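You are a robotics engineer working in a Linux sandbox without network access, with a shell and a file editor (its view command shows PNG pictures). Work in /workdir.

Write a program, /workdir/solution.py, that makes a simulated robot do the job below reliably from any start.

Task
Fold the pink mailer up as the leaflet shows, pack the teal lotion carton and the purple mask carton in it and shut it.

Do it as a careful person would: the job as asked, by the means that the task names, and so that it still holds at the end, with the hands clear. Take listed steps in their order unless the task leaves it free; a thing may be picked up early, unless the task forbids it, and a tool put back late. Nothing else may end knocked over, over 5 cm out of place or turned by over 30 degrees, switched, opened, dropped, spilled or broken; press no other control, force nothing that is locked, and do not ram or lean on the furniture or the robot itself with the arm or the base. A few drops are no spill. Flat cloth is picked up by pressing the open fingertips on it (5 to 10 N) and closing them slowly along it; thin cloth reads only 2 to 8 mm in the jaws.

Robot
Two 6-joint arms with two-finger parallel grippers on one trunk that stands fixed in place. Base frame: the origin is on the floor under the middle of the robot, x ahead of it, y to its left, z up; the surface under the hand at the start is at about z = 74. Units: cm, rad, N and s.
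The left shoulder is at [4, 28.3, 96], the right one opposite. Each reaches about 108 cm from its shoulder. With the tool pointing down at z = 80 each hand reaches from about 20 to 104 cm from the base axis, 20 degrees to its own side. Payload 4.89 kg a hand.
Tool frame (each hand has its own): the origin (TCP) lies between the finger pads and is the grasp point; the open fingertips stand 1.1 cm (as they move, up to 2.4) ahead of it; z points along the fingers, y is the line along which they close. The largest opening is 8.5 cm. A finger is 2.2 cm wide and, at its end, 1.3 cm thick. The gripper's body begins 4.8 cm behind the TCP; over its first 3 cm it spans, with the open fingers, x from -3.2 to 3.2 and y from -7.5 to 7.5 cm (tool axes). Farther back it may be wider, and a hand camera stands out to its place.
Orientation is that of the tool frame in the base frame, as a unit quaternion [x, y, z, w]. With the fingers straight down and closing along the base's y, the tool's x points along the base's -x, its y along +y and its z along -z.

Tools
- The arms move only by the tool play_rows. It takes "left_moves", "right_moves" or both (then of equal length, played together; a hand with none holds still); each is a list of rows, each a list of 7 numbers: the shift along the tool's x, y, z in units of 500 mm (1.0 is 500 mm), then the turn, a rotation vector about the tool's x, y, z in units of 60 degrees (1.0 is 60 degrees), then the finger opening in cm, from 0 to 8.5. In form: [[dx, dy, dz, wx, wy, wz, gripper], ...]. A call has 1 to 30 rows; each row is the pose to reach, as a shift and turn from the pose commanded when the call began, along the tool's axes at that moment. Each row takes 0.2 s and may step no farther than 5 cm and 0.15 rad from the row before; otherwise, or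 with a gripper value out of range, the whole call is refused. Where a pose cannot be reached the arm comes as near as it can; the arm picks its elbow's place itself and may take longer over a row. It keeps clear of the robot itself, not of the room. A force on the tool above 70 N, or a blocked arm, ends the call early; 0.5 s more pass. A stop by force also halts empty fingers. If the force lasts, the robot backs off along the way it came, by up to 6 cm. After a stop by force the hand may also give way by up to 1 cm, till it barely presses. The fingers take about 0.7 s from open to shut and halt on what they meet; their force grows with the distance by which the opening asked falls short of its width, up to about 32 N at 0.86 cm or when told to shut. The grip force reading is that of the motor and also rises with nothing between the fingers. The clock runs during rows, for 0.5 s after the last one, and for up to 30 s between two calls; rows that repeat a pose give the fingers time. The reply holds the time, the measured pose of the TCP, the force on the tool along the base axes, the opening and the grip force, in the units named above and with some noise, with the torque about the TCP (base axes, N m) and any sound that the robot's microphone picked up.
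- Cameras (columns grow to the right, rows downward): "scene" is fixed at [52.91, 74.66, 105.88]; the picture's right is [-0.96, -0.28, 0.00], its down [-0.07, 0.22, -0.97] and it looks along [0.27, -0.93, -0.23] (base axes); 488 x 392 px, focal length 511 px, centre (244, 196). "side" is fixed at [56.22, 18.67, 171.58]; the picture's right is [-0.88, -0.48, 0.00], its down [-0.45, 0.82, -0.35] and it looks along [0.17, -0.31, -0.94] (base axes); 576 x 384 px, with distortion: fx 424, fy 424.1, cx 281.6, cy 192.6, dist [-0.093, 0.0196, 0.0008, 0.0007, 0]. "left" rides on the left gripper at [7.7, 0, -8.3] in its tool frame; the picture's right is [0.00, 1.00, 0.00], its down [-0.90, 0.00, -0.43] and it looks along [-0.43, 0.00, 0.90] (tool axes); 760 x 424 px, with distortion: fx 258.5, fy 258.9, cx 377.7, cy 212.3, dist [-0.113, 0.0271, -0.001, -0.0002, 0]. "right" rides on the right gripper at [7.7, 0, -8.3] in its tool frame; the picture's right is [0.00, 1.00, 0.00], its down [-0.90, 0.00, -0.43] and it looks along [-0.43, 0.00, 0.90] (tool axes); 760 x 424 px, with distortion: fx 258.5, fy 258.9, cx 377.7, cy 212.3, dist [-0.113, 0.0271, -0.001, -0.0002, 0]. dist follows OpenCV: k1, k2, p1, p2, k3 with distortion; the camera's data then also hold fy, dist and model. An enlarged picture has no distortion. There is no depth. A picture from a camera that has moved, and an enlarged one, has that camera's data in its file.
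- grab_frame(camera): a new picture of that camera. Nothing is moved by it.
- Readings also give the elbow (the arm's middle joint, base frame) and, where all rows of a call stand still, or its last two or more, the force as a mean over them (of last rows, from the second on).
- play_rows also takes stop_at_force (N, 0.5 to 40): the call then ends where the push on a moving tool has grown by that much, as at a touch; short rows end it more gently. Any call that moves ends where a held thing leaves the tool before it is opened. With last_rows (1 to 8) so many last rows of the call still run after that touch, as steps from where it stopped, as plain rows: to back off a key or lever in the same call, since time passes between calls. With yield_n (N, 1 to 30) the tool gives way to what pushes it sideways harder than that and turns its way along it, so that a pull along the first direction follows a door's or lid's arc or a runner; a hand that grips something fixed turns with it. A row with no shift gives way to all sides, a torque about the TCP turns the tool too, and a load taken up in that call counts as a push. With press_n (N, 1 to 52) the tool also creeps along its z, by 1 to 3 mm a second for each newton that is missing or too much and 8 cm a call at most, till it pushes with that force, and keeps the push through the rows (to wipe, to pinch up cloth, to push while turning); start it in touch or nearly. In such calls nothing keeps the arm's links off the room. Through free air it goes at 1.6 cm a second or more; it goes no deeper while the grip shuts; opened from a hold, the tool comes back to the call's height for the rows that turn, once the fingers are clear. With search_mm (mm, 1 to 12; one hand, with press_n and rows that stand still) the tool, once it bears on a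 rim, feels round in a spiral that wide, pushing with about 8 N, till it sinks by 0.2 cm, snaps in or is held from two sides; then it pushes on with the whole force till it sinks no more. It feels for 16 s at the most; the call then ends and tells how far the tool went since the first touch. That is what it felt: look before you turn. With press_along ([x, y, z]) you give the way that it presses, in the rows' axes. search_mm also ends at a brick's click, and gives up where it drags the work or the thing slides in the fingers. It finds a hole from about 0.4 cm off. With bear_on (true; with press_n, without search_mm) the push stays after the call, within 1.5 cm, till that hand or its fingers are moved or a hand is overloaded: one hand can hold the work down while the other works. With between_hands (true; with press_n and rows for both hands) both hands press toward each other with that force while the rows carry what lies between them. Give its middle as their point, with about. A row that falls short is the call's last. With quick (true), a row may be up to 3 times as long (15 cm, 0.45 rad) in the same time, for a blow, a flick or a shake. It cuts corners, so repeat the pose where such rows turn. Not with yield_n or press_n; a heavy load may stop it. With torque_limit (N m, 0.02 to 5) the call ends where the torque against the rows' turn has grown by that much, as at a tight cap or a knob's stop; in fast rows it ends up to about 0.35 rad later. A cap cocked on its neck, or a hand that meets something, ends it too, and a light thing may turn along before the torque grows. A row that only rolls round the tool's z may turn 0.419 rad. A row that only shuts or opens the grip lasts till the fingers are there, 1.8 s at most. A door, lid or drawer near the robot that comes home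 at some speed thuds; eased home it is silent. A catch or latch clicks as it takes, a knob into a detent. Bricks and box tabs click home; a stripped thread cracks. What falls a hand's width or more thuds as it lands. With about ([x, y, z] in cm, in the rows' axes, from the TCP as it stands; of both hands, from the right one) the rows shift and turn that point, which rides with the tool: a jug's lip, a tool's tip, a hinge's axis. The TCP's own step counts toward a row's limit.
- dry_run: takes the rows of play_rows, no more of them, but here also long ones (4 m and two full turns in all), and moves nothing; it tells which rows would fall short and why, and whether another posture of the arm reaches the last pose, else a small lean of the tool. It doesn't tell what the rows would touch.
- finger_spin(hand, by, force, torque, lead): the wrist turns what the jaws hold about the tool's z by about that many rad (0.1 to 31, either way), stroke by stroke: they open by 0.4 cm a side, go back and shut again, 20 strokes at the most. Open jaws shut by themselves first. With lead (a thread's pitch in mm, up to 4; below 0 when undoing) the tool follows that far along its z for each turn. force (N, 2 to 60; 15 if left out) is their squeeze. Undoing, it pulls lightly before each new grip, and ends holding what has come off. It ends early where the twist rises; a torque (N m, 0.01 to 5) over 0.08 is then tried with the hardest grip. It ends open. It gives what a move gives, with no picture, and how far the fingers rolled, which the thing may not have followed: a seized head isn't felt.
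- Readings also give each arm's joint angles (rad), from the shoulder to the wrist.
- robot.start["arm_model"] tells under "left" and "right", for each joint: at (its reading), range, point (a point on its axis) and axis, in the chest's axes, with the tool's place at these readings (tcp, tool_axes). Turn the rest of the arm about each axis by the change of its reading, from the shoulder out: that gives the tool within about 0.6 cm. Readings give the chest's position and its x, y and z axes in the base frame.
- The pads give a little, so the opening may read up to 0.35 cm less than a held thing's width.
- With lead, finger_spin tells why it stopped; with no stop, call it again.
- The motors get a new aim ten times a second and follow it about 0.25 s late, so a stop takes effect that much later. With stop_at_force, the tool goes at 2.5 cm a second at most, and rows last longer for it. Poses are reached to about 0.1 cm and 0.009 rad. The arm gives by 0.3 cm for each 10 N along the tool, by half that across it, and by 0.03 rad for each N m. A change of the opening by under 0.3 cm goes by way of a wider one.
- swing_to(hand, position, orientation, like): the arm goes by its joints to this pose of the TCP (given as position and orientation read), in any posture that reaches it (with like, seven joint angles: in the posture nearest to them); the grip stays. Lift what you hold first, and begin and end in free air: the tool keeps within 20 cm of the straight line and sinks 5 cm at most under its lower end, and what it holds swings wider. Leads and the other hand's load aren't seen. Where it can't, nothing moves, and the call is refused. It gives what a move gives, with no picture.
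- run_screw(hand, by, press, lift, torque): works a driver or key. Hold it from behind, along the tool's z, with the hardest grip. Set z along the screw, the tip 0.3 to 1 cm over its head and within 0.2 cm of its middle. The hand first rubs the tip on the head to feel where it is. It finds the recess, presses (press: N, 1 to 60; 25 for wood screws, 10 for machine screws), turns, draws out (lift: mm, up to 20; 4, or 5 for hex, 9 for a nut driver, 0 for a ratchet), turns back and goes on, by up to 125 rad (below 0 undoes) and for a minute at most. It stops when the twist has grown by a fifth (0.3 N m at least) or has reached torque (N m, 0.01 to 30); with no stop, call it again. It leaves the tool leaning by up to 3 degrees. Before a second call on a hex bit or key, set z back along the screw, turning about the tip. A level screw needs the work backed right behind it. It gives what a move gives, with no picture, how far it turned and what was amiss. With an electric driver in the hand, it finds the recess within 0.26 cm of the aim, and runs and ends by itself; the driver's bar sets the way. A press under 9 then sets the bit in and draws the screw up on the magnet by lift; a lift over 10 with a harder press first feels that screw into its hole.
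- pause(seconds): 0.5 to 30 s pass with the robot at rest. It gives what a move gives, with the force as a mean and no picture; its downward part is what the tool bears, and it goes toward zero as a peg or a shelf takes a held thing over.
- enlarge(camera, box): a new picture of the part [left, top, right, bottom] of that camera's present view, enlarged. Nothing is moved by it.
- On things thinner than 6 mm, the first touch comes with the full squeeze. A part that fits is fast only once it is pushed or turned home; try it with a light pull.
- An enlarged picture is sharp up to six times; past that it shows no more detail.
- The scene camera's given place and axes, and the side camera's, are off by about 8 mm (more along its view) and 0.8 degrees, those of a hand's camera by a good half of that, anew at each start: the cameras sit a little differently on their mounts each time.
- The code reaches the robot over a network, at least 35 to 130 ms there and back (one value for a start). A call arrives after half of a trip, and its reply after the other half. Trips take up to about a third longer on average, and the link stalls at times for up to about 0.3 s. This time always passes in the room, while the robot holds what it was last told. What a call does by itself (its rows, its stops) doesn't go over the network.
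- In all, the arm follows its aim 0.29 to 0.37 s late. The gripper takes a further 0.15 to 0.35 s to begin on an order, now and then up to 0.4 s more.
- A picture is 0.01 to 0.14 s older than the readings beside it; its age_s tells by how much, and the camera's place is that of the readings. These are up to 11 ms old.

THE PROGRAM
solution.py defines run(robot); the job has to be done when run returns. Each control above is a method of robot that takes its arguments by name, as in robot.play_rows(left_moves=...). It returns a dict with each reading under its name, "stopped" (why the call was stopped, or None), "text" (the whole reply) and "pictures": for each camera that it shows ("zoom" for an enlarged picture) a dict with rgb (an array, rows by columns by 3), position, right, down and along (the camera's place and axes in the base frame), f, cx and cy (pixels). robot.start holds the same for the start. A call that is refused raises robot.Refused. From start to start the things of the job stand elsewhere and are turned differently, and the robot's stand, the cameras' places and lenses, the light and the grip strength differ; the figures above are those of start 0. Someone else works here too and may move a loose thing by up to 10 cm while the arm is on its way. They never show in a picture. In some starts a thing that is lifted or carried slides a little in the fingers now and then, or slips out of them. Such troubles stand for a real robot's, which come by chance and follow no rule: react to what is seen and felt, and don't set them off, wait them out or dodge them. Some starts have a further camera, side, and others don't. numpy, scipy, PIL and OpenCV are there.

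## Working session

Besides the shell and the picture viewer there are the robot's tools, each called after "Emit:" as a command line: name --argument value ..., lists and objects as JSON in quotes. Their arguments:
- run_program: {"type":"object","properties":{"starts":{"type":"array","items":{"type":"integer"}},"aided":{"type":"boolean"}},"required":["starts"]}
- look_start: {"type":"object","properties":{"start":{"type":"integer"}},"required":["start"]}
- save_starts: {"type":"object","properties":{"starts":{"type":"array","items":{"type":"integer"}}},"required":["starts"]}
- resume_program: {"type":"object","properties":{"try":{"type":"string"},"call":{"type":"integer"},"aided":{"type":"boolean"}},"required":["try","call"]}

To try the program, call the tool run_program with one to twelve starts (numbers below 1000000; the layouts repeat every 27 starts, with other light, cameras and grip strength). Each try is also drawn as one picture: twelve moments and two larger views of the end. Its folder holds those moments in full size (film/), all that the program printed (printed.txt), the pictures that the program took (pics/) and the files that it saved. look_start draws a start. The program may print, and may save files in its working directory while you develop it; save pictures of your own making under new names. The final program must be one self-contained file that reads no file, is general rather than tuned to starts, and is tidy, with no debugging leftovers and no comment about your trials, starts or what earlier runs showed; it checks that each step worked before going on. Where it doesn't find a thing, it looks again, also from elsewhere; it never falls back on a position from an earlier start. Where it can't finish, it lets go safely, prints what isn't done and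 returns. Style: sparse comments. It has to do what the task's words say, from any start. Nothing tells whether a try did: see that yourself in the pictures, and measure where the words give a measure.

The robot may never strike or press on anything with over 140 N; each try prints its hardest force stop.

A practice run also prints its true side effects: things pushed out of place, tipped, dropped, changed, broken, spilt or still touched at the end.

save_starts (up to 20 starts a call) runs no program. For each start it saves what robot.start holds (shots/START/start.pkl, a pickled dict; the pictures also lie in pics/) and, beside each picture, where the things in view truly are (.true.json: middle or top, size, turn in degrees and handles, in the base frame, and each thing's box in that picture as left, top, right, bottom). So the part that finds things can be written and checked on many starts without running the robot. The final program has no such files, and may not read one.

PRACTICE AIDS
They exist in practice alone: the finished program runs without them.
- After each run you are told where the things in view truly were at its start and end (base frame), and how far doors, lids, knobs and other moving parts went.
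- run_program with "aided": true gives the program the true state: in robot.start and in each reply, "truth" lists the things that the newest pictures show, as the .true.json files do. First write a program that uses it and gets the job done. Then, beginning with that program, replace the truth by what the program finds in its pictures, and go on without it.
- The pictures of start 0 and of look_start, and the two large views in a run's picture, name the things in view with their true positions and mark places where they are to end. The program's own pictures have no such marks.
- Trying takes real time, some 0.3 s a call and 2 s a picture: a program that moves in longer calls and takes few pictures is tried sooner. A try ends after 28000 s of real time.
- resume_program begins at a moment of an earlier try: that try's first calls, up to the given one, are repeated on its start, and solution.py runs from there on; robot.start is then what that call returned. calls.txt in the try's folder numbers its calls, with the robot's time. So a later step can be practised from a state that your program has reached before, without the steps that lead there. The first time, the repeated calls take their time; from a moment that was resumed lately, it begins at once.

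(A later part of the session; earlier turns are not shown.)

```bash
cd /workdir && awk '/=== step 5/{f=1} f' runs/069_start98/log.txt | grep "roll_side\|lift:" | sed 's/F=8[0-9] B=[0-9]* //; s/rfe=[0-9]* //; s/rbe=[0-9]* //; s/rt=1 //; s/ri=1 //' | cut -c1-190 | head -17; sed -n '/^PANELS/,/^}/p' dev/see.py; sed -n 1,45p dev/job.py
```

```text
#513 t972 lift:1494 l[67.  34.4 77.6] lF[ 1. -0. -0.]g0.01 rF[-1. -0. 13.]g0.27 | [66.8, 7.6, 74.2] -93 t0 L=1 lfe=92 lbe=89   
#514 t973 lift:1495 r[61.3  3.4 80.2] lF[ 0. -1. -1.]g0.01 rF[ 0. -0.  1.]g0.27 | [66.9, 7.4, 76.0] -93 t8 L=1 lfe=92 lbe=89 ro=3   
#515 t975 lift:1496 l[66.7 29.  77.5] lF[1. 0. 0.]g0.01 rF[-1.  0. -0.]g0.27 | [66.8, 7.4, 75.9] -93 t8 L=1 lfe=92 ro=4 lo=2   
#516 t976 lift:1497 r[61.3  4.1 78.6] lF[1. 2. 0.]g0.01 rF[-3. -2. 15.]g0.27 | [66.9, 7.5, 74.2] -93 t0 L=1 lfe=92 lbe=89 lo=14 lt=8 li=7   
#517 t978 lift:1498 r[61.4  4.1 78.6] lF[ 0.  1. -1.]g0.01 rF[-3. -2. 16.]g0.27 | [66.9, 7.5, 74.2] -93 t0 L=1 lfe=92 lbe=89 lo=14 lt=8 li=7   
#518 t983 lift:1499 l[66.5 20.7 84.2] lF[-1.  1. -0.]g5.54 rF[-3. -2. 16.]g0.27 | [67.0, 7.5, 74.2] -93 t0 L=1 lfe=92 lbe=89 lo=87 lt=6 li=5 lw=1   
#519 t986 roll_side:1508 l[66.2 17.  84. ] lF[-0.  2.  1.]g5.54 rF[-1. -2. 17.]g0.27 | [67.0, 7.5, 74.2] -93 t0 L=1 lfe=92 lbe=90 lo=90 lt=36 li=13 lw=1   
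#520 t990 roll_side:1508 l[66.1 15.2 81.1] lF[0. 0. 1.]g5.02 rF[-1. -1. 17.]g0.27 | [67.0, 7.5, 74.2] -93 t0 L=1 lfe=92 lbe=89 lo=90 lt=88 li=9 lw=1   
#521 t992 roll_side:1508 l[66.1 15.3 79.1] lF[ 0. -1.  2.]g3.84 rF[-1. -1. 16.]g0.27 | [67.0, 7.5, 74.2] -93 t0 L=1 lfe=92 lbe=90 lo=90 lt=99 li=39 lw=1   
#522 t994 roll_side:1511 l[66.2 15.6 78.8] lF[-1. -1.  1.]g2.75 rF[-0. -1. 16.]g0.27 | [67.0, 7.5, 74.2] -93 t0 L=1 lfe=91 lbe=90 lo=90 lt=98 li=58 lw=1   
#523 t996 roll_side:1511 l[66.1 16.  78.9] lF[-1. -5.  1.]g1.67 rF[-0.  4. 15.]g0.27 | [67.0, 7.7, 74.1] -93 t0 L=1 lfe=89 lbe=89 lo=89 lt=79 li=91 lw=1   
#524 t997 roll_side:1511 l[66.1 16.2 79. ] lF[ 1. -3.  2.]g0.97 rF[ 0.  3. 15.]g0.27 | [67.0, 7.7, 74.2] -93 t0 L=1 lfe=90 lbe=90 lo=90 lt=71 li=109 lw=1   
#525 t999 roll_side:1512 l[66.1 16.2 79. ] lF[ 1. -4. -0.]g0.94 rF[-0.  3. 16.]g0.27 | [67.0, 7.7, 74.2] -93 t0 L=1 lfe=90 lbe=90 lo=90 lt=71 li=109 lw=1   
#526 t1001 roll_side:1517 l[66.2 16.2 78.8] lF[-9.  2. 30.]g0.95 rF[ 2.  4. 15.]g0.27 | [67.0, 7.7, 74.1] -93 t0 L=1 lfe=90 lbe=90 lo=90 lt=82 li=98 lw=1  click 
#527 t1003 roll_side:1518 l[66.1 16.2 78.8] lF[ 0. -0. -0.]g3.02 rF[-1.  4. 17.]g0.27 | [67.0, 7.7, 74.2] -93 t0 L=1 lfe=89 lbe=89 lo=90 lt=83 li=97 lw=1   
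#528 t1005 roll_side:1519 l[66.2 16.2 84. ] lF[0. 0. 0.]g3.02 rF[-0.  3. 18.]g0.27 | [67.0, 7.7, 74.2] -93 t0 L=1 lfe=89 lbe=89 lo=90 lt=83 li=97 lw=1   
#549 t1049 lift:1494 r[ 65.2 -18.8  77.6] lF[-2. -0. 15.]g0.28 rF[ 0. -1.  0.]g0.00 | [67.2, 7.7, 74.2] -92 t0 lfe=89 lbe=89 lo=90 lt=95 li=85 lw=1   
PANELS = mailer_panels()


class Shape:
    """Flat faces whose place follows from a state: x, y, z, yaw, pitch, roll and crease angles."""

    def __init__(self, colour, thickness=0.):
        self.colour, self.thickness = colour, thickness
        faces = self.faces({})
        self.first = np.cumsum([0] + [len(f) for f in faces[:-1]])
        marks = [(k, first + i, first + (i + 1) % len(face), t)
                 for k, (face, first) in enumerate(zip(faces, self.first)) for i in range(len(face))
                 for t in np.linspace(0, 1, int(np.linalg.norm(face[(i + 1) % len(face)] - face[i]) / .45) + 1, endpoint=False)]
        self.face, self.start, self.end, self.part = (np.array(column) for column in zip(*marks))

    def corners(self, state):
        R = rz(state['yaw']) @ rotv(np.radians([state.get('roll', 0), state.get('pitch', 0), 0]))
        return np.vstack(self.faces(state)) @ R.T + vec(state['x'], state['y'], state['z'])

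    def rim(self, state):
        corners = self.corners(state)
        return corners[self.start] + self.part[:, None] * (corners[self.end] - corners[self.start])

    def skin(self, state, view):
        """Shift from each rim point to the surface that the camera sees, and the rim's direction."""
        corners = self.corners(state)
        a, b, c = (corners[self.first + i] for i in range(3))
        normals = np.cross(b - a, c - a)
        normals *= (np.sign(((view.position - a) * normals).sum(1)) / np.linalg.norm(normals, axis=1))[:, None]
        return normals[self.face] * self.thickness / 2, corners[self.end] - corners[self.start]

    def silhouette(self, pixels, size, scale=1):
        mask = np.zeros([n * scale for n in size], np.uint8)
        fixed = np.round(((np.clip(pixels, -999, 1999) + .5) * scale - .5) * 8).astype(np.int32)
        for k in range(len(self.first)):
            cv2.fillPoly(mask, [fixed[self.face == k]], 1, shift=3)
        return mask


class Mailer(Shape):
    def frames(self, state):
        frames = {}
        for name, (parent, point, way, _) in PANELS.items():
            R, t = frames[parent] if parent else (np.eye(3), UP * CARD / 2)
            if state.get(name):
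                fold, pivot = rotv(vec(way[1], -way[0], 0) * np.radians(state[name])), vec(*point, 0)
                R, t = R @ fold, R @ (pivot - fold @ pivot) + t
            frames[name] = R, t
        return frames

    def faces(self, state):
        return [np.array(PANELS[name][3]) @ R[:, :2].T + t for name, (R, t) in self.frames(state).items()]

    def point(self, state, panel, x, y):
        """Where a point of the flat blank has gone."""
        R, t = self.frames(state)[panel]
        return place_of(state).at(*(R @ vec(x, y, 0) + t))


class Carton(Shape):
    def __init__(self, name, colour, lean, *size):
        self.name, self.lean, self.size, self.width = name, lean, vec(*size), size[1]
        super().__init__(colour)

    def faces(self, state):
        ring = np.array([(1, 1, 0), (-1, 1, 0), (-1, -1, 0), (1, -1, 0)]) * self.size / 2
        low, high = ring, ring + UP * self.size[2]
        return [high] + [np.array([low[i - 1], low[i], high[i], high[i - 1]]) for i in range(4)]


class Leaflet(Shape):
    """The three largest drawings on the sloping board; its origin is the middle of the lower edge."""
    width, depth, slope = 42, 18, 61
    drawings = ([(4.3, 1), (15.7, 1), (15.7, 7.8), (4.3, 7.8)],
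                [(-15.3, 6.4), (-12.3, 8.5), (-5.2, 5.8), (-5.2, 3.2), (-8.1, 1.1), (-15.3, 3.8)],
                [(.2, 14.6), (2.8, 16.7), (9.2, 14.5), (9.2, 12.2), (6.6, 10.2), (.2, 12.6)])

    def faces(self, state):
        return [np.array(outline) @ [[1, 0, 0], [0, cos(self.slope), sin(self.slope)]] + .4 * UP for outline in self.drawings]


MAILER, LEAFLET = Mailer('pink', CARD), Leaflet('pink')
TEAL = Carton('teal lotion carton', 'teal', 10, 9, 5, 1.8)
PURPLE = Carton('purple mask carton', 'purple', 0, 11, 3.4, 1.9)


def place_of(state):
    return Place([state['x'], state['y'], state['z']], state['yaw'])


def state_of(place):
    return dict(zip('xyz', map(float, place.origin)), yaw=place.yaw)


def ramp(x, low, high):
    return np.clip((x - low) / (high - low), 0, 1).astype(np.float32)


def filled(mask):
    return cv2.morphologyEx(mask, cv2.MORPH_CLOSE, np.ones((5, 5)))


def sample(image, pixels, outside=0.):
    flat = pixels.reshape(-1, pixels.shape[-2], 2).astype(np.float32)
    return np.vstack([cv2.remap(image, rows, None, cv2.INTER_LINEAR, borderValue=outside)
                      for rows in np.array_split(flat, len(flat) // 30000 + 1)]).reshape(pixels.shape[:-1])


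class Camera:
    def __init__(self):
        self.mount, self.white = np.zeros(6), None


class View:
    def __init__(self, picture, camera):
        self.camera, self.position = camera, vec(*picture['position'])
        self.axes = np.array([picture['right'], picture['down'], picture['along']], float).T
        self.lens = picture['f'], picture.get('fy', picture['f']), picture['cx'], picture['cy'], *picture.get('dist', [0] * 5)
        rgb = cv2.GaussianBlur(picture['rgb'].astype(np.float32), (0, 0), .6)
        if camera.white is None:
            tint = np.log((rgb + 8) / (rgb[..., 1:2] + 8))
            grey = (np.abs(tint).max(2) < .22) & (rgb[..., 1] > np.median(rgb[..., 1]))
            camera.white = np.median(rgb[grey], axis=0)
        r, g, b = cv2.split(rgb / camera.white)
        self.light, self.red, self.blue = (r + g + b) / 3, np.log((r + .05) / (g + .05)), np.log((b + .05) / (g + .05))
        dark = cv2.morphologyEx((np.maximum(np.maximum(r, g), b) < .3).astype(np.uint8), cv2.MORPH_OPEN, np.ones((7, 7)))
        dark &= (np.abs(self.red) < .3) & (np.abs(self.blue) < .3)
        self.hidden = cv2.dilate(cv2.morphologyEx(dark, cv2.MORPH_CLOSE, np.ones((15, 15))), np.ones((5, 5))).astype(np.float32)
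        self.colours = {
            'pink': (ramp(self.red, .1, .2) * ramp(self.red, .95, .8) * ramp(self.blue, .34, .24), r - g),
            'teal': (filled(ramp(self.red, -.25, -.55) * ramp(np.abs(self.blue), .4, .3)), (g - r) / (self.light + .6)),
            'purple': (filled(ramp(self.blue - .3 * np.abs(self.red), .1, .24) * ramp(self.red, -.16, -.06) * ramp(self.red, .9, .7)),
                       (b - g) / (self.light + .6))}

    def project(self, points):
        fx, fy, cx, cy, k1, k2, p1, p2, k3 = self.lens
        mount = self.camera.mount
        axes, origin = self.axes @ rotv(mount[3:]), self.position + self.axes @ mount[:3]
        x, y, z = np.moveaxis((points - origin.astype(points.dtype)) @ axes.astype(points.dtype), -1, 0)
        z = np.maximum(z, .35 * np.hypot(x, y) + 1e-3)
        x, y = x / z, y / z
        r = x * x + y * y
        k = 1 + r * (k1 + r * (k2 + r * k3)) + 2 * (p1 * y + p2 * x)
        return np.stack([fx * (x * k + p2 * r) + cx, fy * (y * k + p1 * r) + cy], -1)

    def votes(self, colour):
        return (2 * self.colours[colour][0] - 1) * (1 - self.hidden)


def border(shape, state, view):
    """Rim points on the outline of the shape in this view, with their pixels and outward normals."""
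    skin, along = shape.skin(state, view)
    rim = shape.rim(state) + skin
    pixels = view.project(rim)
    normals = (view.project(rim + .01 * along) - pixels) @ [[0, 1], [-1, 0]]
    normals /= np.linalg.norm(normals, axis=1)[:, None] + 1e-9
    mask = shape.silhouette(pixels, view.hidden.shape, 3)

    def covered(by):
        return sample(mask, (pixels + by * normals)[None] * 3 + 1, 1)[0] > 0

    normals[covered(.9)] *= -1
    keep = np.flatnonzero(covered(-2.5) & ~covered(.9) & ~covered(3.5) & (shape.part > 0))
    return keep, skin[keep], pixels[keep], normals[keep]


def edges(shape, state, view, reach):
    """Where the colour really ends, along the normals of the shape's outline."""
    keep, skin, pixels, normals = border(shape, state, view)
    if not len(keep):
        return keep, skin, pixels, normals, 0
    steps = np.arange(-reach - 3, reach + 3.1, .5)
    zoom = np.maximum(1, 28 / np.linalg.norm(shape.rim(state)[keep] - view.position, axis=1))[:, None]
    lines = pixels[:, None] + steps[:, None] * (normals * zoom)[:, None]
    member, level = (sample(image, lines) for image in view.colours[shape.colour])
    hidden = sample(view.hidden, lines, 1)
    fall = level[:, 4:-8] - level[:, 8:-4]
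    fits = (member[:, 1:-11] > .5) & (member[:, 11:-1] < .5) & (hidden[:, 1:-11] + hidden[:, 11:-1] == 0)
    best = np.argmax(fall * fits * (1 - .5 * np.abs(steps[6:-6]) / reach), axis=1)
    near = np.abs(np.arange(fall.shape[1]) - best[:, None]) <= 3
    weights = np.maximum(fall - .4 * (fall * near).max(1)[:, None], 0) * near + 1e-9
    found = pixels + normals * zoom * (weights @ steps[6:-6] / weights.sum(1))[:, None]
    good = fits[np.arange(len(best)), best]
    return keep[good], skin[good], found[good], (normals / zoom)[good], (hidden[:, np.abs(steps) < 3].max(1) == 0).sum()


def fit(shape, views, guess, spread, calibrate=False, reaches=(12, 8, 6, 4, 3, 3)):
    """Refine the entries of the state named in spread; also gives the share of the outline that matches."""
    names, cameras = list(spread), list({id(v.camera): v.camera for v in views}.values()) if calibrate else []
    sigma = np.r_[[spread[n] for n in names], np.tile([.5, .5, .5, .01, .01, .01], len(cameras))]
    prior = np.r_[[guess.get(n, 0) for n in names], np.zeros(6 * len(cameras))]
    now = np.zeros(len(sigma))

    def state_at(scaled):
        values = prior + scaled * sigma
        for camera, mount in zip(cameras, values[len(names):].reshape(-1, 6)):
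            camera.mount = mount
        return {**guess, **dict(zip(names, map(float, values)))}

    def misses(scaled):
        rim = shape.rim(state_at(scaled))
        return np.concatenate([((view.project(rim[keep] + skin) - found) * normals).sum(1)
                               for view, (keep, skin, found, normals, _) in zip(views, seen)])

    for reach in reaches:
        seen = [edges(shape, state_at(now), view, reach) for view in views]
        miss = misses(now)
        slopes = np.column_stack([(misses(now + 1e-3 * e) - miss) / 1e-3 for e in np.eye(len(now))])
        step = np.zeros(len(now))
        for _ in range(4):
            weights = .2 / (1 + ((miss + slopes @ step) / (reach / 5)) ** 2)
            step = -np.linalg.solve(slopes.T * weights @ slopes + np.eye(len(now)), slopes.T @ (weights * miss) + now)
        now += step
    matched = (np.abs(misses(now)) < 1.5).sum()
    return state_at(now), matched / max(sum(s[-1] for s in seen), 40)


def probes(shape, state, view):
    """Pairs of points just inside and just outside the shape's outline, from its origin and in its own axes."""
    keep, _, _, normals = border(shape, state, view)
    pick = slice(None, None, len(keep) // 70 + 1)
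    ray = shape.rim(state)[keep[pick]] - view.position
    ray /= np.linalg.norm(ray, axis=1)[:, None]
    out = normals[pick] @ view.axes[:, :2].T
    out -= ray * (out[:, 2] / np.minimum(ray[:, 2], -.3))[:, None]
    out = 1.2 * out / np.linalg.norm(out, axis=1)[:, None] @ rz(state['yaw'])
    rim = shape.rim({**state, 'x': 0, 'y': 0, 'yaw': 0})[keep[pick]]
    return np.stack([rim - out, rim + out], 1).astype(np.float32)


def search(shape, views, state, xs, ys, yaws):
    """Coarse place of a shape: its colour just inside the outline and none just outside."""
    poses = np.stack(np.meshgrid(xs, ys, yaws), -1).reshape(-1, 3, 1).astype(np.float32)
    tests = [(view, probes(shape, state, view), cv2.GaussianBlur(view.votes(shape.colour), (0, 0), 2)) for view in views]
    for stride, kept in ((len(views) + 1, 1000), (1, 1)):
        x, y, yaw = poses.transpose(1, 0, 2)
        score, c, s = np.zeros(len(poses)), cos(yaw), sin(yaw)
        for view, pairs, votes in tests:
            u, v, z = pairs[::stride].reshape(-1, 3).T
            if len(u):
                seen = sample(votes, view.project(np.stack([x + c * u - s * v, y + s * u + c * v, 0 * x + z], -1)))
                score += (seen[:, ::2] - seen[:, 1::2]).mean(1)
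        poses = poses[np.argsort(-score)[:kept]]
    return {**state, **dict(zip(('x', 'y', 'yaw'), map(float, poses.ravel())))}


def agreement(shape, views, state):
    """Area in square cm by which the shape's colour outweighs other colours within its outline."""
    rim, total = shape.rim(state), 0.
    for view in views:
        mask = shape.silhouette(view.project(rim), view.hidden.shape)
        total += view.votes(shape.colour)[mask > 0].sum() * (np.linalg.norm(rim.mean(0) - view.position) / view.lens[0]) ** 2
    return total


def table_edge(views, top):
    """The table's near edge: a step in colour that runs across the robot's front in every view."""
    xs = np.arange(40, 85, .1)
    grid = np.stack(np.meshgrid(xs, np.arange(-45, 45, .5), top), -1)[:, :, 0]
    score = np.zeros(len(xs) - 8)
    for view in views:
        pixels = view.project(grid)
        masked = sample(np.maximum(view.hidden, view.colours['pink'][0]), pixels, 1) > .3
        planes = np.stack([sample(p, pixels) for p in (np.log(view.light + .05), 2 * view.red, 2 * view.blue)], -1)
        steps = np.ma.array(np.linalg.norm(planes[:, 8:] - planes[:, :-8], axis=2), mask=masked[:, 8:] | masked[:, :-8])
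        score += np.log(np.where(steps.count(0) > 50, np.ma.median(steps, 0).filled(0), 0) + .03)
    score = np.maximum(score - np.median(score), 0)
    near = np.abs(xs[4:-4] - xs[4:-4][score.argmax()]) < .9
    weights = np.maximum(score - .6 * score.max(), 0) * near
    return float(xs[4:-4] @ weights / weights.sum()) if score.max() > .5 * len(views) else None


class Plan:
    """Map of the table in half-centimetre cells."""
    grid = np.stack(np.meshgrid(np.arange(40, 115, .5), np.arange(-75, 75, .5)), -1)
    x, y = grid[..., 0], grid[..., 1]

    @classmethod
    def cells(cls, points):
        return (points[..., :2] - cls.grid[0, 0]) * 2

    @classmethod
    def cover(cls, shape, state):
        return shape.silhouette(cls.cells(shape.rim(state)), cls.x.shape) > 0

    @classmethod
    def local(cls, place):
        return np.moveaxis((cls.grid - place.origin[:2]) @ place.axes[:2, :2], -1, 0)

    @staticmethod
    def distance(mask):
        return cv2.distanceTransform((~mask).astype(np.uint8), cv2.DIST_L2, 5) / 2

    @classmethod
    def clutter(cls, views, top, known):
        """Cells that no view shows as bare table, apart from the known things."""
        bare = cls.distance(known) < 2
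        for view in views:
            plain = (np.abs(view.red) < .16) & (np.abs(view.blue) < .16) & (view.light > .5)
            bare |= sample(plain.astype(np.float32), view.project(np.dstack([cls.grid, 0 * cls.x + top]))) > .5
        return cv2.morphologyEx((~bare).astype(np.uint8), cv2.MORPH_OPEN, np.ones((3, 3))) > 0


SURVEY = [((22, 62, 37), (-90, 10, 0)), ((22, 76, 34), (0, 0, 90)), ((22, 76, 34), (0, 0, -90))]
SECOND_SURVEY = [((36, 60, 40), (-90, 15, 0)), ((13, 64, 41), (-90, 15, 0)), ((34, 72, 37), (0, 0, 90))]
PRESS_POINTS = [(18.5, 0), (-18.5, 0), (12, 0), (-12, 0), (0, -8.5), (6, -8.5), (-6, -8.5), (0, 23.5),
                (5, 18.5), (-5, 18.5), (0, 13), (6, 8), (-6, 8), (6, 0), (-6, 0)]
MIDDLE = (0, 4.5, 0)
HANDLES = {'front': 5.5, 'left inner': 2.5, 'right inner': 2.5}
BOARD_POSES = [(0, 0, 1), (0, 23, 2.6), (22, 0, 1.4), (40, 0, 1.6)]
FREE = {'x': 9, 'y': 9, 'yaw': 20}
ROLLED = {'outer': 90, 'top': 84, 'inner': 96, 'front ear': 90, 'back ear': 90}
LIDS = [{'lid': a, 'flap': b} for a, b in ((90, 88), (0, 45), (30, 50), (58, 65), (0, 0), (25, 0), (55, 0))]


def flap_crease(lid):
    return vec(5.3 - 9.96 * sin(lid), 6.22 + 9.96 * cos(lid))


def on_wall(frame, out, up, tilt, grip=SHUT):
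    """Pose with the jaws astride a wall that stands at this tilt on the frame's x axis."""
    return (*tip(frame.at(0, -out, up), frame.tool(-90, 90 - tilt, 90))[:2], grip)


def on_board(leaflet, along, height, lean, twist=0., grip=SHUT):
    """Pose with the fingertips against the leaflet's board."""
    board, slope = place_of(leaflet), LEAFLET.slope
    normal = board.dir(0, -sin(slope), cos(slope))
    point = board.at(along, height * cos(slope), .4 + height * sin(slope))
    return against(point, normal, rotv(normal * np.radians(-twist)) @ board.tool(-90, lean), grip)


def within_reach(side, p):
    return np.hypot(p[0] - 4, p[1] + 28.3 * side) < 91


def on_side(side, angles):
    return {f'{HAND[side]} {part}': angle for part, angle in angles.items()}


def looseness(state):
    """How far each entry of the mailer's state may be from what is expected."""
    spread = dict(FREE)
    for wall in ('front', 'back'):
        if state.get(wall):
            spread[wall] = 8
```

```bash
cd /workdir && awk '/PRINT lock/{f=1} f' runs/069_start75/log.txt | grep "roll_side\|lift:\|press_home\|let_go\|TRUE\|PRINT" | sed 's/F=8[0-9] B=[0-9]* //; s/rfe=[0-9]* //; s/rbe=[0-9]* //; s/rt=1 //; s/ri=1 //; s/rF\[[^]]*\]g[0-9.]* //' | cut -c1-150 | head -36; grep -h "roll_side" runs/068_start*/log.txt | grep -c . ; grep -l injected runs/068_start*/log.txt
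```

```text
PRINT lock the left side wall: the inner wall has not rolled in
   TRUE [67.2, 0.3, 74.1] -95 t0 lfe=89 lbe=86 lo=52 lt=35 li=69 lw=1
   TRUE [67.4, 0.2, 74.2] -95 t0 L=1 lfe=89 lbe=86 lo=52 lt=35 li=69 lw=1
#343 t699 roll_side:1504 l[68.  12.2 81.2] lF[0. 0. 1.]g8.10 | [67.4, 0.3, 74.2] -95 t0 lfe=89 lbe=86 lo=52 lt=35 li=69 lw=1   
#344 t704 roll_side:1508 l[67.5  7.6 81.1] lF[0. 3. 1.]g5.43 | [67.4, 0.2, 74.1] -95 t0 L=1 lfe=90 lbe=90 lo=89 lt=20 li=80 lw=1   
#345 t706 roll_side:1508 l[67.4  7.7 79.2] lF[-0.  1.  2.]g3.82 | [67.5, 0.1, 74.2] -96 t0 L=1 lfe=90 lbe=90 lo=90 lt=32 li=106 lw=1   STOP stopped in
#346 t707 roll_side:1508 l[67.4  7.7 79.1] lF[0. 1. 2.]g3.82 | [67.5, 0.1, 74.1] -96 t0 L=1 lfe=90 lbe=90 lo=90 lt=32 li=107 lw=1   
#347 t709 roll_side:1511 l[67.4  8.  78.7] lF[-0.  3.  3.]g2.66 | [67.5, 0.1, 74.1] -96 t0 L=1 lfe=90 lbe=90 lo=90 lt=36 li=120 lw=1   
#348 t710 roll_side:1511 l[67.5  8.3 78.8] lF[-0.  0. -5.]g1.62 | [67.5, 0.2, 74.2] -96 t0 L=1 lfe=90 lbe=90 lo=90 lt=42 li=127 lw=1   
#349 t712 roll_side:1511 l[67.5  8.6 78.8] lF[-1. -2. -4.]g1.18 | [67.5, 0.2, 74.2] -95 t1 L=1 lfe=90 lbe=90 lo=90 lt=50 li=124 lw=1   
#350 t713 roll_side:1512 l[67.5  8.8 78.8] lF[-0.  2. -3.]g0.94 | [67.5, 0.2, 74.2] -95 t1 L=1 lfe=90 lbe=90 lo=90 lt=58 li=122 lw=1   
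#351 t715 roll_side:1517 l[67.6  8.7 78.8] lF[-6.  7. 25.]g0.94 | [67.5, 0.2, 74.1] -96 t0 L=1 lfe=90 lbe=90 lo=90 lt=60 li=120 lw=1   
#352 t718 roll_side:1518 l[67.5  8.7 78.8] lF[-0. -1.  0.]g2.99 | [67.5, 0.2, 74.2] -95 t0 L=1 lfe=89 lbe=89 lo=89 lt=48 li=115 lw=1   
#353 t720 roll_side:1519 l[67.4  8.6 84. ] lF[-0. -0.  0.]g2.99 | [67.5, 0.3, 74.1] -95 t0 lfe=89 lbe=88 lo=62 lt=31 li=76 lw=1   
#354 t721 let_go:1359 r[61.7 -2.8 78. ] lF[-0. -0.  0.]g2.99 | [67.5, 0.3, 74.1] -95 t0 lfe=89 lbe=88 lo=55 lt=31 li=78 lw=1   
#355 t723 let_go:1360 r[60.9 -7.3 85.8] lF[-0.  0.  0.]g2.99 | [67.5, 0.3, 74.1] -95 t0 lfe=89 lbe=88 lo=54 lt=31 li=79 lw=1   
#356 t724 press_home:1524 l[67.5  8.5 84.8] lF[ 0. -0.  0.]g0.00 | [67.5, 0.3, 74.1] -95 t0 lfe=89 lbe=88 lo=44 lt=30 li=74 lw=1   
#357 t727 press_home:1525 l[67.5  8.4 82.9] lF[-4.  0. 20.]g0.00 | [67.5, 0.3, 74.1] -95 t0 lfe=89 lbe=91 lo=37 lt=34 li=91 lw=1   
#358 t729 press_home:1526 l[67.4  8.5 89.7] lF[-0. -0.  0.]g0.00 | [67.6, 0.3, 74.1] -95 t0 F=86 lfe=89 lbe=90 lt=30 li=73 lw=1   
   TRUE [67.6, 0.3, 74.1] -95 t0 L=1 lfe=89 lbe=90 lo=42 lt=30 li=73 lw=1
   TRUE [67.6, 0.2, 74.2] -96 t0 lfe=89 lbe=90 lo=42 lt=30 li=73 lw=1
#367 t750 roll_side:1504 l[68.4 13.2 80.4] lF[-0. -0. -0.]g8.06 | [67.7, 0.3, 74.2] -96 t0 lfe=89 lbe=90 lo=42 lt=30 li=73 lw=1   
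#368 t754 roll_side:1508 l[67.7  7.6 81. ] lF[0. 1. 1.]g5.06 | [67.7, 0.2, 74.2] -96 t0 lfe=90 lbe=90 lo=90 lt=30 li=73 lw=1   
#369 t756 roll_side:1508 l[67.6  7.8 79.4] lF[2. 4. 4.]g4.05 | [67.7, 0.2, 74.2] -96 t0 lfe=90 lbe=90 lo=87 lt=39 li=97 lw=1   STOP stopped in row 8 (
#370 t758 roll_side:1508 l[67.7  7.8 79.1] lF[0. 2. 2.]g3.78 | [67.7, 0.2, 74.1] -96 t0 lfe=90 lbe=90 lo=89 lt=40 li=100 lw=1   
#371 t760 roll_side:1511 l[67.7  8.1 78.8] lF[1. 5. 3.]g2.53 | [67.7, 0.1, 74.2] -96 t0 lfe=90 lbe=90 lo=90 lt=45 li=113 lw=1   STOP stopped in row 4 
#372 t761 roll_side:1511 l[67.7  8.  78.8] lF[ 1.  1. -1.]g2.81 | [67.7, 0.1, 74.2] -96 t0 lfe=90 lbe=89 lo=88 lt=43 li=111 lw=1   
#373 t763 roll_side:1511 l[67.8  8.3 78.8] lF[0. 3. 0.]g1.51 | [67.7, 0.1, 74.2] -96 t1 lfe=90 lbe=90 lo=90 lt=46 li=124 lw=1   
#374 t765 roll_side:1511 l[67.8  8.5 78.9] lF[-0.  1. -3.]g1.16 | [67.7, 0.1, 74.3] -96 t2 lfe=90 lbe=90 lo=90 lt=54 li=122 lw=1   
#375 t766 roll_side:1512 l[67.8  8.6 78.9] lF[ 0.  2. -3.]g0.90 | [67.7, 0.1, 74.3] -96 t2 lfe=90 lbe=90 lo=90 lt=58 li=122 lw=1   
#376 t769 roll_side:1517 l[67.8  8.6 78.7] lF[-6.  5. 21.]g0.90 | [67.7, 0.1, 74.1] -96 t0 lfe=90 lbe=90 lo=90 lt=60 li=120 lw=1   
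#377 t771 roll_side:1518 l[67.9  8.6 78.7] lF[-0. -0.  0.]g3.00 | [67.7, 0.1, 74.2] -96 t0 lfe=89 lbe=89 lo=89 lt=49 li=114 lw=1   
#378 t773 roll_side:1519 l[67.7  8.6 84.1] lF[ 0. -0. -0.]g3.00 | [67.7, 0.2, 74.2] -96 t0 lfe=89 lbe=88 lo=57 lt=32 li=75 lw=1   
#379 t774 let_go:1359 r[61.9 -2.8 78. ] lF[-0.  0.  0.]g3.00 | [67.7, 0.2, 74.1] -96 t0 lfe=89 lbe=88 lo=56 lt=32 li=76 lw=1   
#380 t776 let_go:1360 r[61.1 -7.1 85.8] lF[0. 0. 0.]g3.00 | [67.7, 0.2, 74.1] -96 t0 lfe=89 lbe=88 lo=55 lt=32 li=76 lw=1   
#381 t778 press_home:1524 l[67.7  8.5 84.8] lF[ 0. -0.  0.]g0.01 | [67.7, 0.2, 74.1] -96 t0 lfe=89 lbe=88 lo=48 lt=32 li=73 lw=1   
233
runs/068_start32/log.txt
```

```bash
cd /workdir; ls -d runs/*_start21 runs/*_start48 runs/*_start75 runs/*start102; for r in 052_start21; do head -60 runs/$r/log.txt | cut -c1-170 | tail -42; done
```

```text
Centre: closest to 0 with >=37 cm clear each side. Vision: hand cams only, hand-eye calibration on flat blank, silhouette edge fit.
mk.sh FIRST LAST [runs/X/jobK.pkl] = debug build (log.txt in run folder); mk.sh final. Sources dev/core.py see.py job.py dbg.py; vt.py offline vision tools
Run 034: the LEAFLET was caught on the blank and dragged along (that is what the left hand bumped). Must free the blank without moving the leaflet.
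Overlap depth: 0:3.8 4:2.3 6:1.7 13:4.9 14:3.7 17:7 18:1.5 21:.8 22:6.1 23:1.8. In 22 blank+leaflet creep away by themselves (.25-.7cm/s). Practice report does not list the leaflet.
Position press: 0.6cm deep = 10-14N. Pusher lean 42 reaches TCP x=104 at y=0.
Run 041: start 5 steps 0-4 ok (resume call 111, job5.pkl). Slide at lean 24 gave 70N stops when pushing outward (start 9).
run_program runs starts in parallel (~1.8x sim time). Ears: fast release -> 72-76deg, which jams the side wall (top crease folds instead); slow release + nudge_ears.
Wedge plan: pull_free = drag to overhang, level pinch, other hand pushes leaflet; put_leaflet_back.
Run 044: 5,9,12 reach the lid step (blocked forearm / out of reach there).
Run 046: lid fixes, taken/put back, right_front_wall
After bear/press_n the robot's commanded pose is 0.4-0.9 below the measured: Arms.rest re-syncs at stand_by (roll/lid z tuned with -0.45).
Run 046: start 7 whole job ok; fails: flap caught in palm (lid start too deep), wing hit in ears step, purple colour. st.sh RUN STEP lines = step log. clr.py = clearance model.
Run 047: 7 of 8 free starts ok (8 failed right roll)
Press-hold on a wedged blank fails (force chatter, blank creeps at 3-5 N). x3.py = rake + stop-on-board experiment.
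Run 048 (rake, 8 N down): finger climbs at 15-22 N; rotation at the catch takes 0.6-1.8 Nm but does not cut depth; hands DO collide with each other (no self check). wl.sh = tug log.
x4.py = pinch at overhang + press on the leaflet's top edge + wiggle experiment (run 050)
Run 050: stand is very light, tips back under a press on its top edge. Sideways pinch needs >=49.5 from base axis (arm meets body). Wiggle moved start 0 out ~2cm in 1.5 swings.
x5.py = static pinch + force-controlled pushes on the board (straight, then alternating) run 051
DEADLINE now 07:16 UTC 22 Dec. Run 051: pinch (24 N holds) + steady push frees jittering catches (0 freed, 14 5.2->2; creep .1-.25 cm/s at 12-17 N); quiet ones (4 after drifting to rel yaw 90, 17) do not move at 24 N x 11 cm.
runs/044_start21
runs/061_start21
runs/068_start48
runs/069_start102
runs/069_start75head: cannot open 'runs/052_start21/log.txt' for reading: No such file or directory
```

```bash
cd /workdir && cat dev/x5.py | cut -c1-200; ls runs | grep "^051"; sed -n 150,235p dev/job.py
```

```text
def _corner(self, side):
    firm = Plan.distance(~Plan.cover(MAILER, self.mailer)) > 1.8
    return vec(*Plan.grid[firm][np.argmin((Plan.x + .3 * side * Plan.y)[firm])], self.top + CARD / 2)
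def _look(self):
    self.locate()
    return self.see_leaflet(self.views) or self.see_leaflet(self.tour(SURVEY[:1]))
def _tr(self):
    m = _truth(self.arms.last).get('pink mailer')
    return f"{m['centre'][0]},{m['centre'][1]},{m['yaw']:.0f}" if m else ''
def _wiggle(self):
    arms = self.arms
    side = 1 if self.leaflet['y'] > self.mailer['y'] else -1
    hand, pusher = HAND[side], HAND[-side]
    for _ in range(4):
        blank = place_of(self.mailer)
        draw = _corner(self, side)[0] - self.edge + 2.8
        _log('  NOTE draw', round(draw, 1))
        if draw < .8: break
        try: self.slide(Place(blank.origin - vec(1.15 * draw, 0, 0), blank.yaw))
        except Trouble: self.retreat()
        _look(self)
        if not self.catch(): raise SystemExit('FREE by dragging')
    P = _corner(self, side)
    for toward, lean in ((-22, 84), (-22, 76), (-15, 70), (-40, 70)):
        R = self.spot.on(side).tool(toward, lean, toward)
        pinch = (*tip(P + 1.4 * R[:, 2], R)[:2], 5)
        way = shifted(backed(pinch, 5), 14 * UP), backed(pinch, 5)
        if arms.reaches(hand, *way, pinch): break
    _log('  NOTE pinch', P, toward, lean)
    arms.go(hand, *way)
    arms.ease(hand, pinch)
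    self.pinch(hand)
    def look():
        arms.go(pusher, tip(place_of(self.leaflet).at(-side * 10, -18, 24), self.spot.on(-side).tool(-50, 25)), settle=2)
        views = self.look(pusher); self.see_mailer(views); self.see_leaflet(views)
        if not self.catch(): raise SystemExit('FREE')
    def push(s, calls, rows, high):
        board, (along, depth) = place_of(self.leaflet), self.catch()
        s = np.clip(along + s, -19, 19)
        pose = self.on_board(self.leaflet, s, -side)
        u = unit((board.at(s, 0, 0) - P) * [1, 1, 0])
        arms.go(pusher, *[shifted(pose, -5 * u + 8 * UP)] * high, shifted(pose, -(2 if high else 4) * u), step=3)
        out = []
        for _ in range(calls):
            why = arms.move({pusher: [arms.aim[pusher]]}, settle=rows - 1, press_n=25, press_along=[float(v) for v in u @ pose[1]], bear_on=True)
            d = arms.pose(pusher)[0] - pose[0]
            out.append(f"{d @ u:.2f} A{arms.force(hand) @ u:.0f} B{-arms.force(pusher) @ u:.0f},{arms.force(pusher)[2]:.0f} [{_tr(self)}]" + ('!' if why else ''))
            if why or d @ u > 6 or arms.opening(hand) < .1: break
        _log(f'  PULL s{s:.0f}', ' | '.join(out))
        arms.aim[pusher] = (*arms.pose(pusher), 0)
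        arms.move({pusher: [shifted(arms.aim[pusher], -2 * u), shifted(pose, -5 * u + UP)]}, step=2)
        if arms.opening(hand) < .1: raise SystemExit('pinch lost')
    look()
    push(0, 6, 30, 1)
    look()
    for k in range(3):
        for j, s in enumerate((11, -11, 11, -11)):
            push(s, 2, 12, j == 0)
        look()
    raise SystemExit('caught')
def _fb(self):
    try: _wiggle(self)
    except Trouble as t: raise SystemExit(str(t))
Job.free_blank = _fb
051_start0
051_start14
051_start17
051_start4
        self.views = self.look()
        if not self.see_mailer(self.views, options or ({},)):
            self.views = self.tour(SECOND_SURVEY)
            self.stand_by()
            if not any(self.see_mailer(self.views, options or ({},), radius) for radius in (24, 44)):
                raise Trouble('the mailer is not found in the shape expected')
        return place_of(self.mailer)

    def confirm(self, *hands):
        """The mailer's place once it is held; it must not have been moved since the last look."""
        before = place_of(self.mailer)
        if not self.see_mailer(self.look(*hands)):
            return before
        if not near(before, place_of(self.mailer), 1.6, 6):
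            raise Trouble('the mailer has moved')
        return place_of(self.mailer)

    def glance(self, side, *options):
        """Look with one hand while the other holds on."""
        self.stand_by(side)
        if not self.see_mailer(self.look(HAND[side]), options):
            raise Trouble('the mailer is not seen')

    # Common moves

    def stand_by(self, *sides):
        frames = [self.spot.on(side) for side in sides or HAND]
        self.arms.rest({HAND[f.side]: [tip(f.at(25, -8, 22), f.tool(-20, 25))] for f in frames})

    def retreat(self):
        """Put back what was taken, let go and back both hands out along their fingers, then up."""
        arms = self.arms
        if self.taken and arms.opening(self.taken[0]) > 2.5:
            hand, pose = self.taken
            rise = max(self.top + 11 - arms.aim[hand][0][2], 0)
            arms.move({hand: [shifted(arms.aim[hand], rise * UP), shifted(pose, 10 * UP), shifted(pose, 1.5 * UP)]}, step=2)
            arms.touch(hand, pose)
        self.taken = None
        for hand in sorted(HANDS, key=lambda h: -arms.aim[h][0][2]):
            p, R = arms.pose(hand)
            arms.aim[hand] = p, R, arms.aim[hand][2]
            if .1 < arms.opening(hand) < 6:
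                arms.move({hand: [(p, R, max(arms.opening(hand) + 1, 2.5))]}, settle=2)
            out = backed(arms.aim[hand], 7)
            arms.move({hand: [out, shifted(out, UP * np.clip(self.top + 26 - out[0][2], 0, 16))]}, step=2)

    def persist(self, what, step, done, tries=3):
        for _ in range(tries):
            try:
                step()
            except Trouble as trouble:
                print(f'{what}: {trouble}')
                self.retreat()
            if done():
                return
        raise Defeat(f'could not {what}')

    # Cartons

    def grasps(self, carton, state, leans):
        for lean in leans:
            for yaw in sorted((wrap(state['yaw']), wrap(state['yaw'] + 180)), key=abs):
                for side in sorted(HAND, key=lambda s: s * state['y']):
                    if abs(yaw) < 125:
                        yield HAND[side], yaw, lean

    def grasp_pose(self, carton, state, yaw, lean):
        frame = place_of({**state, 'yaw': yaw - 90})
        return tip(frame.at(0, -max(lean - 15, 0) / 8, .35 + 1.1 * sin(lean)), frame.tool(-90, lean), carton.width)

    def choose_grasp(self, carton, state, leans):
        for hand, yaw, lean in self.grasps(carton, state, leans):
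            pose = self.grasp_pose(carton, state, yaw, lean)
            if self.arms.reaches(hand, shifted(pose, 9 * UP), pose):
                return hand, yaw, lean

    def pick(self, carton, leans):
        """Take the carton across its width; gives the hand and the tool's lean."""
        arms, wide = self.arms, min(carton.width + 3, OPEN)
        state = self.cartons[carton]
        grasp = self.choose_grasp(carton, state, leans)
        if not grasp:
            raise Trouble(f'the {carton.name} is out of reach')
        hand, yaw, lean = grasp
        pose = (*self.grasp_pose(carton, state, yaw, lean)[:2], wide)
        arms.go(hand, shifted(pose, UP * 20 - 5 * vec(1, 0, 0)), shifted(pose, 9 * UP), settle=2)
```

View /workdir/runs/069_start121/film.png

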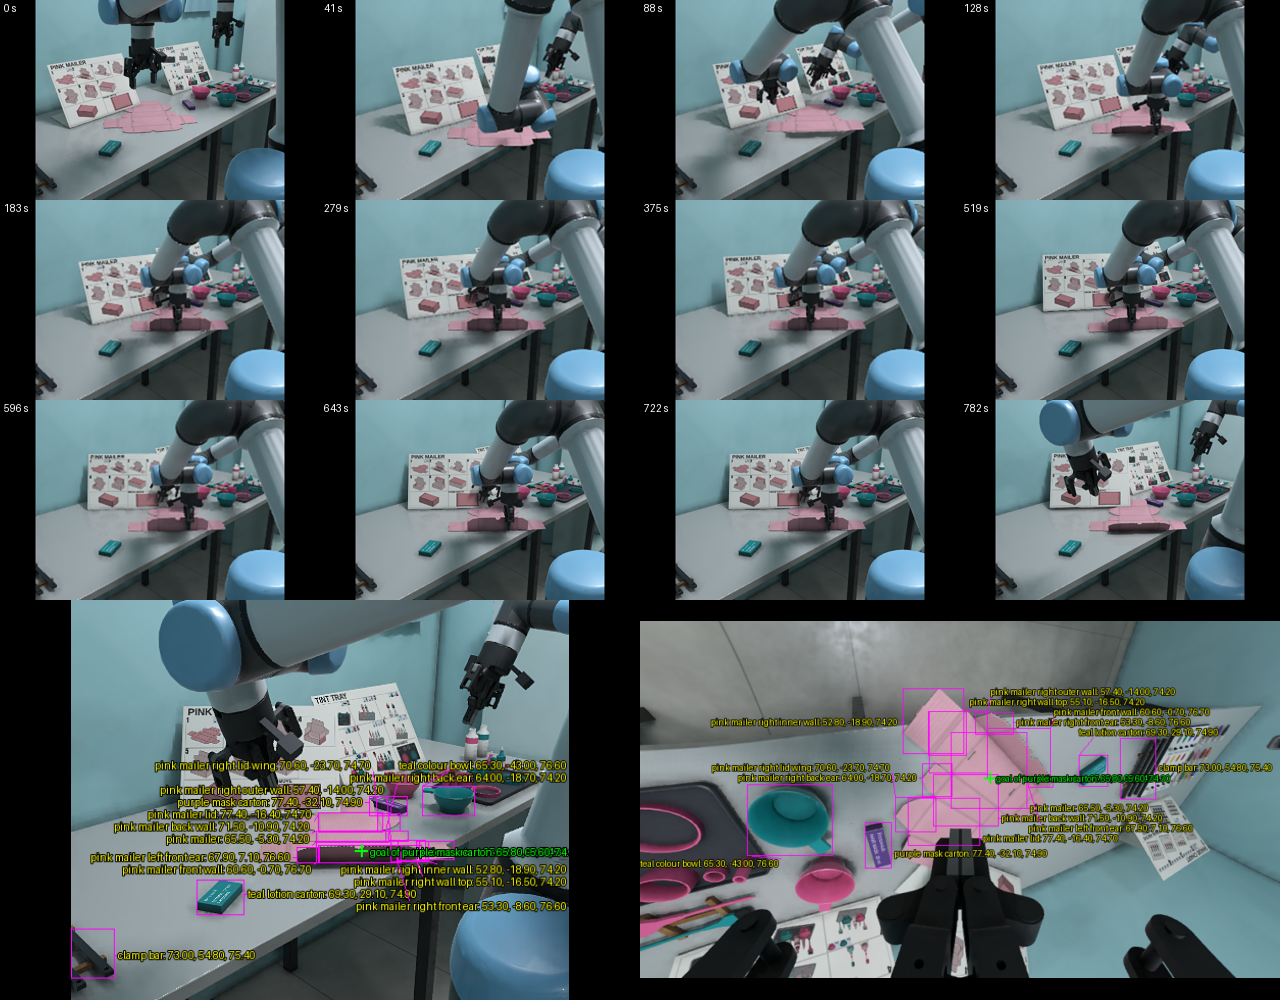

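```bash
cd /workdir && python3 geo.py 069_start121:0 069_start121:5 069_start121:8 069_start121:10 069_start94:6 069_start99:4 069_start95:5 069_start75:0 069_start75:4
```

```text
(no output)
```

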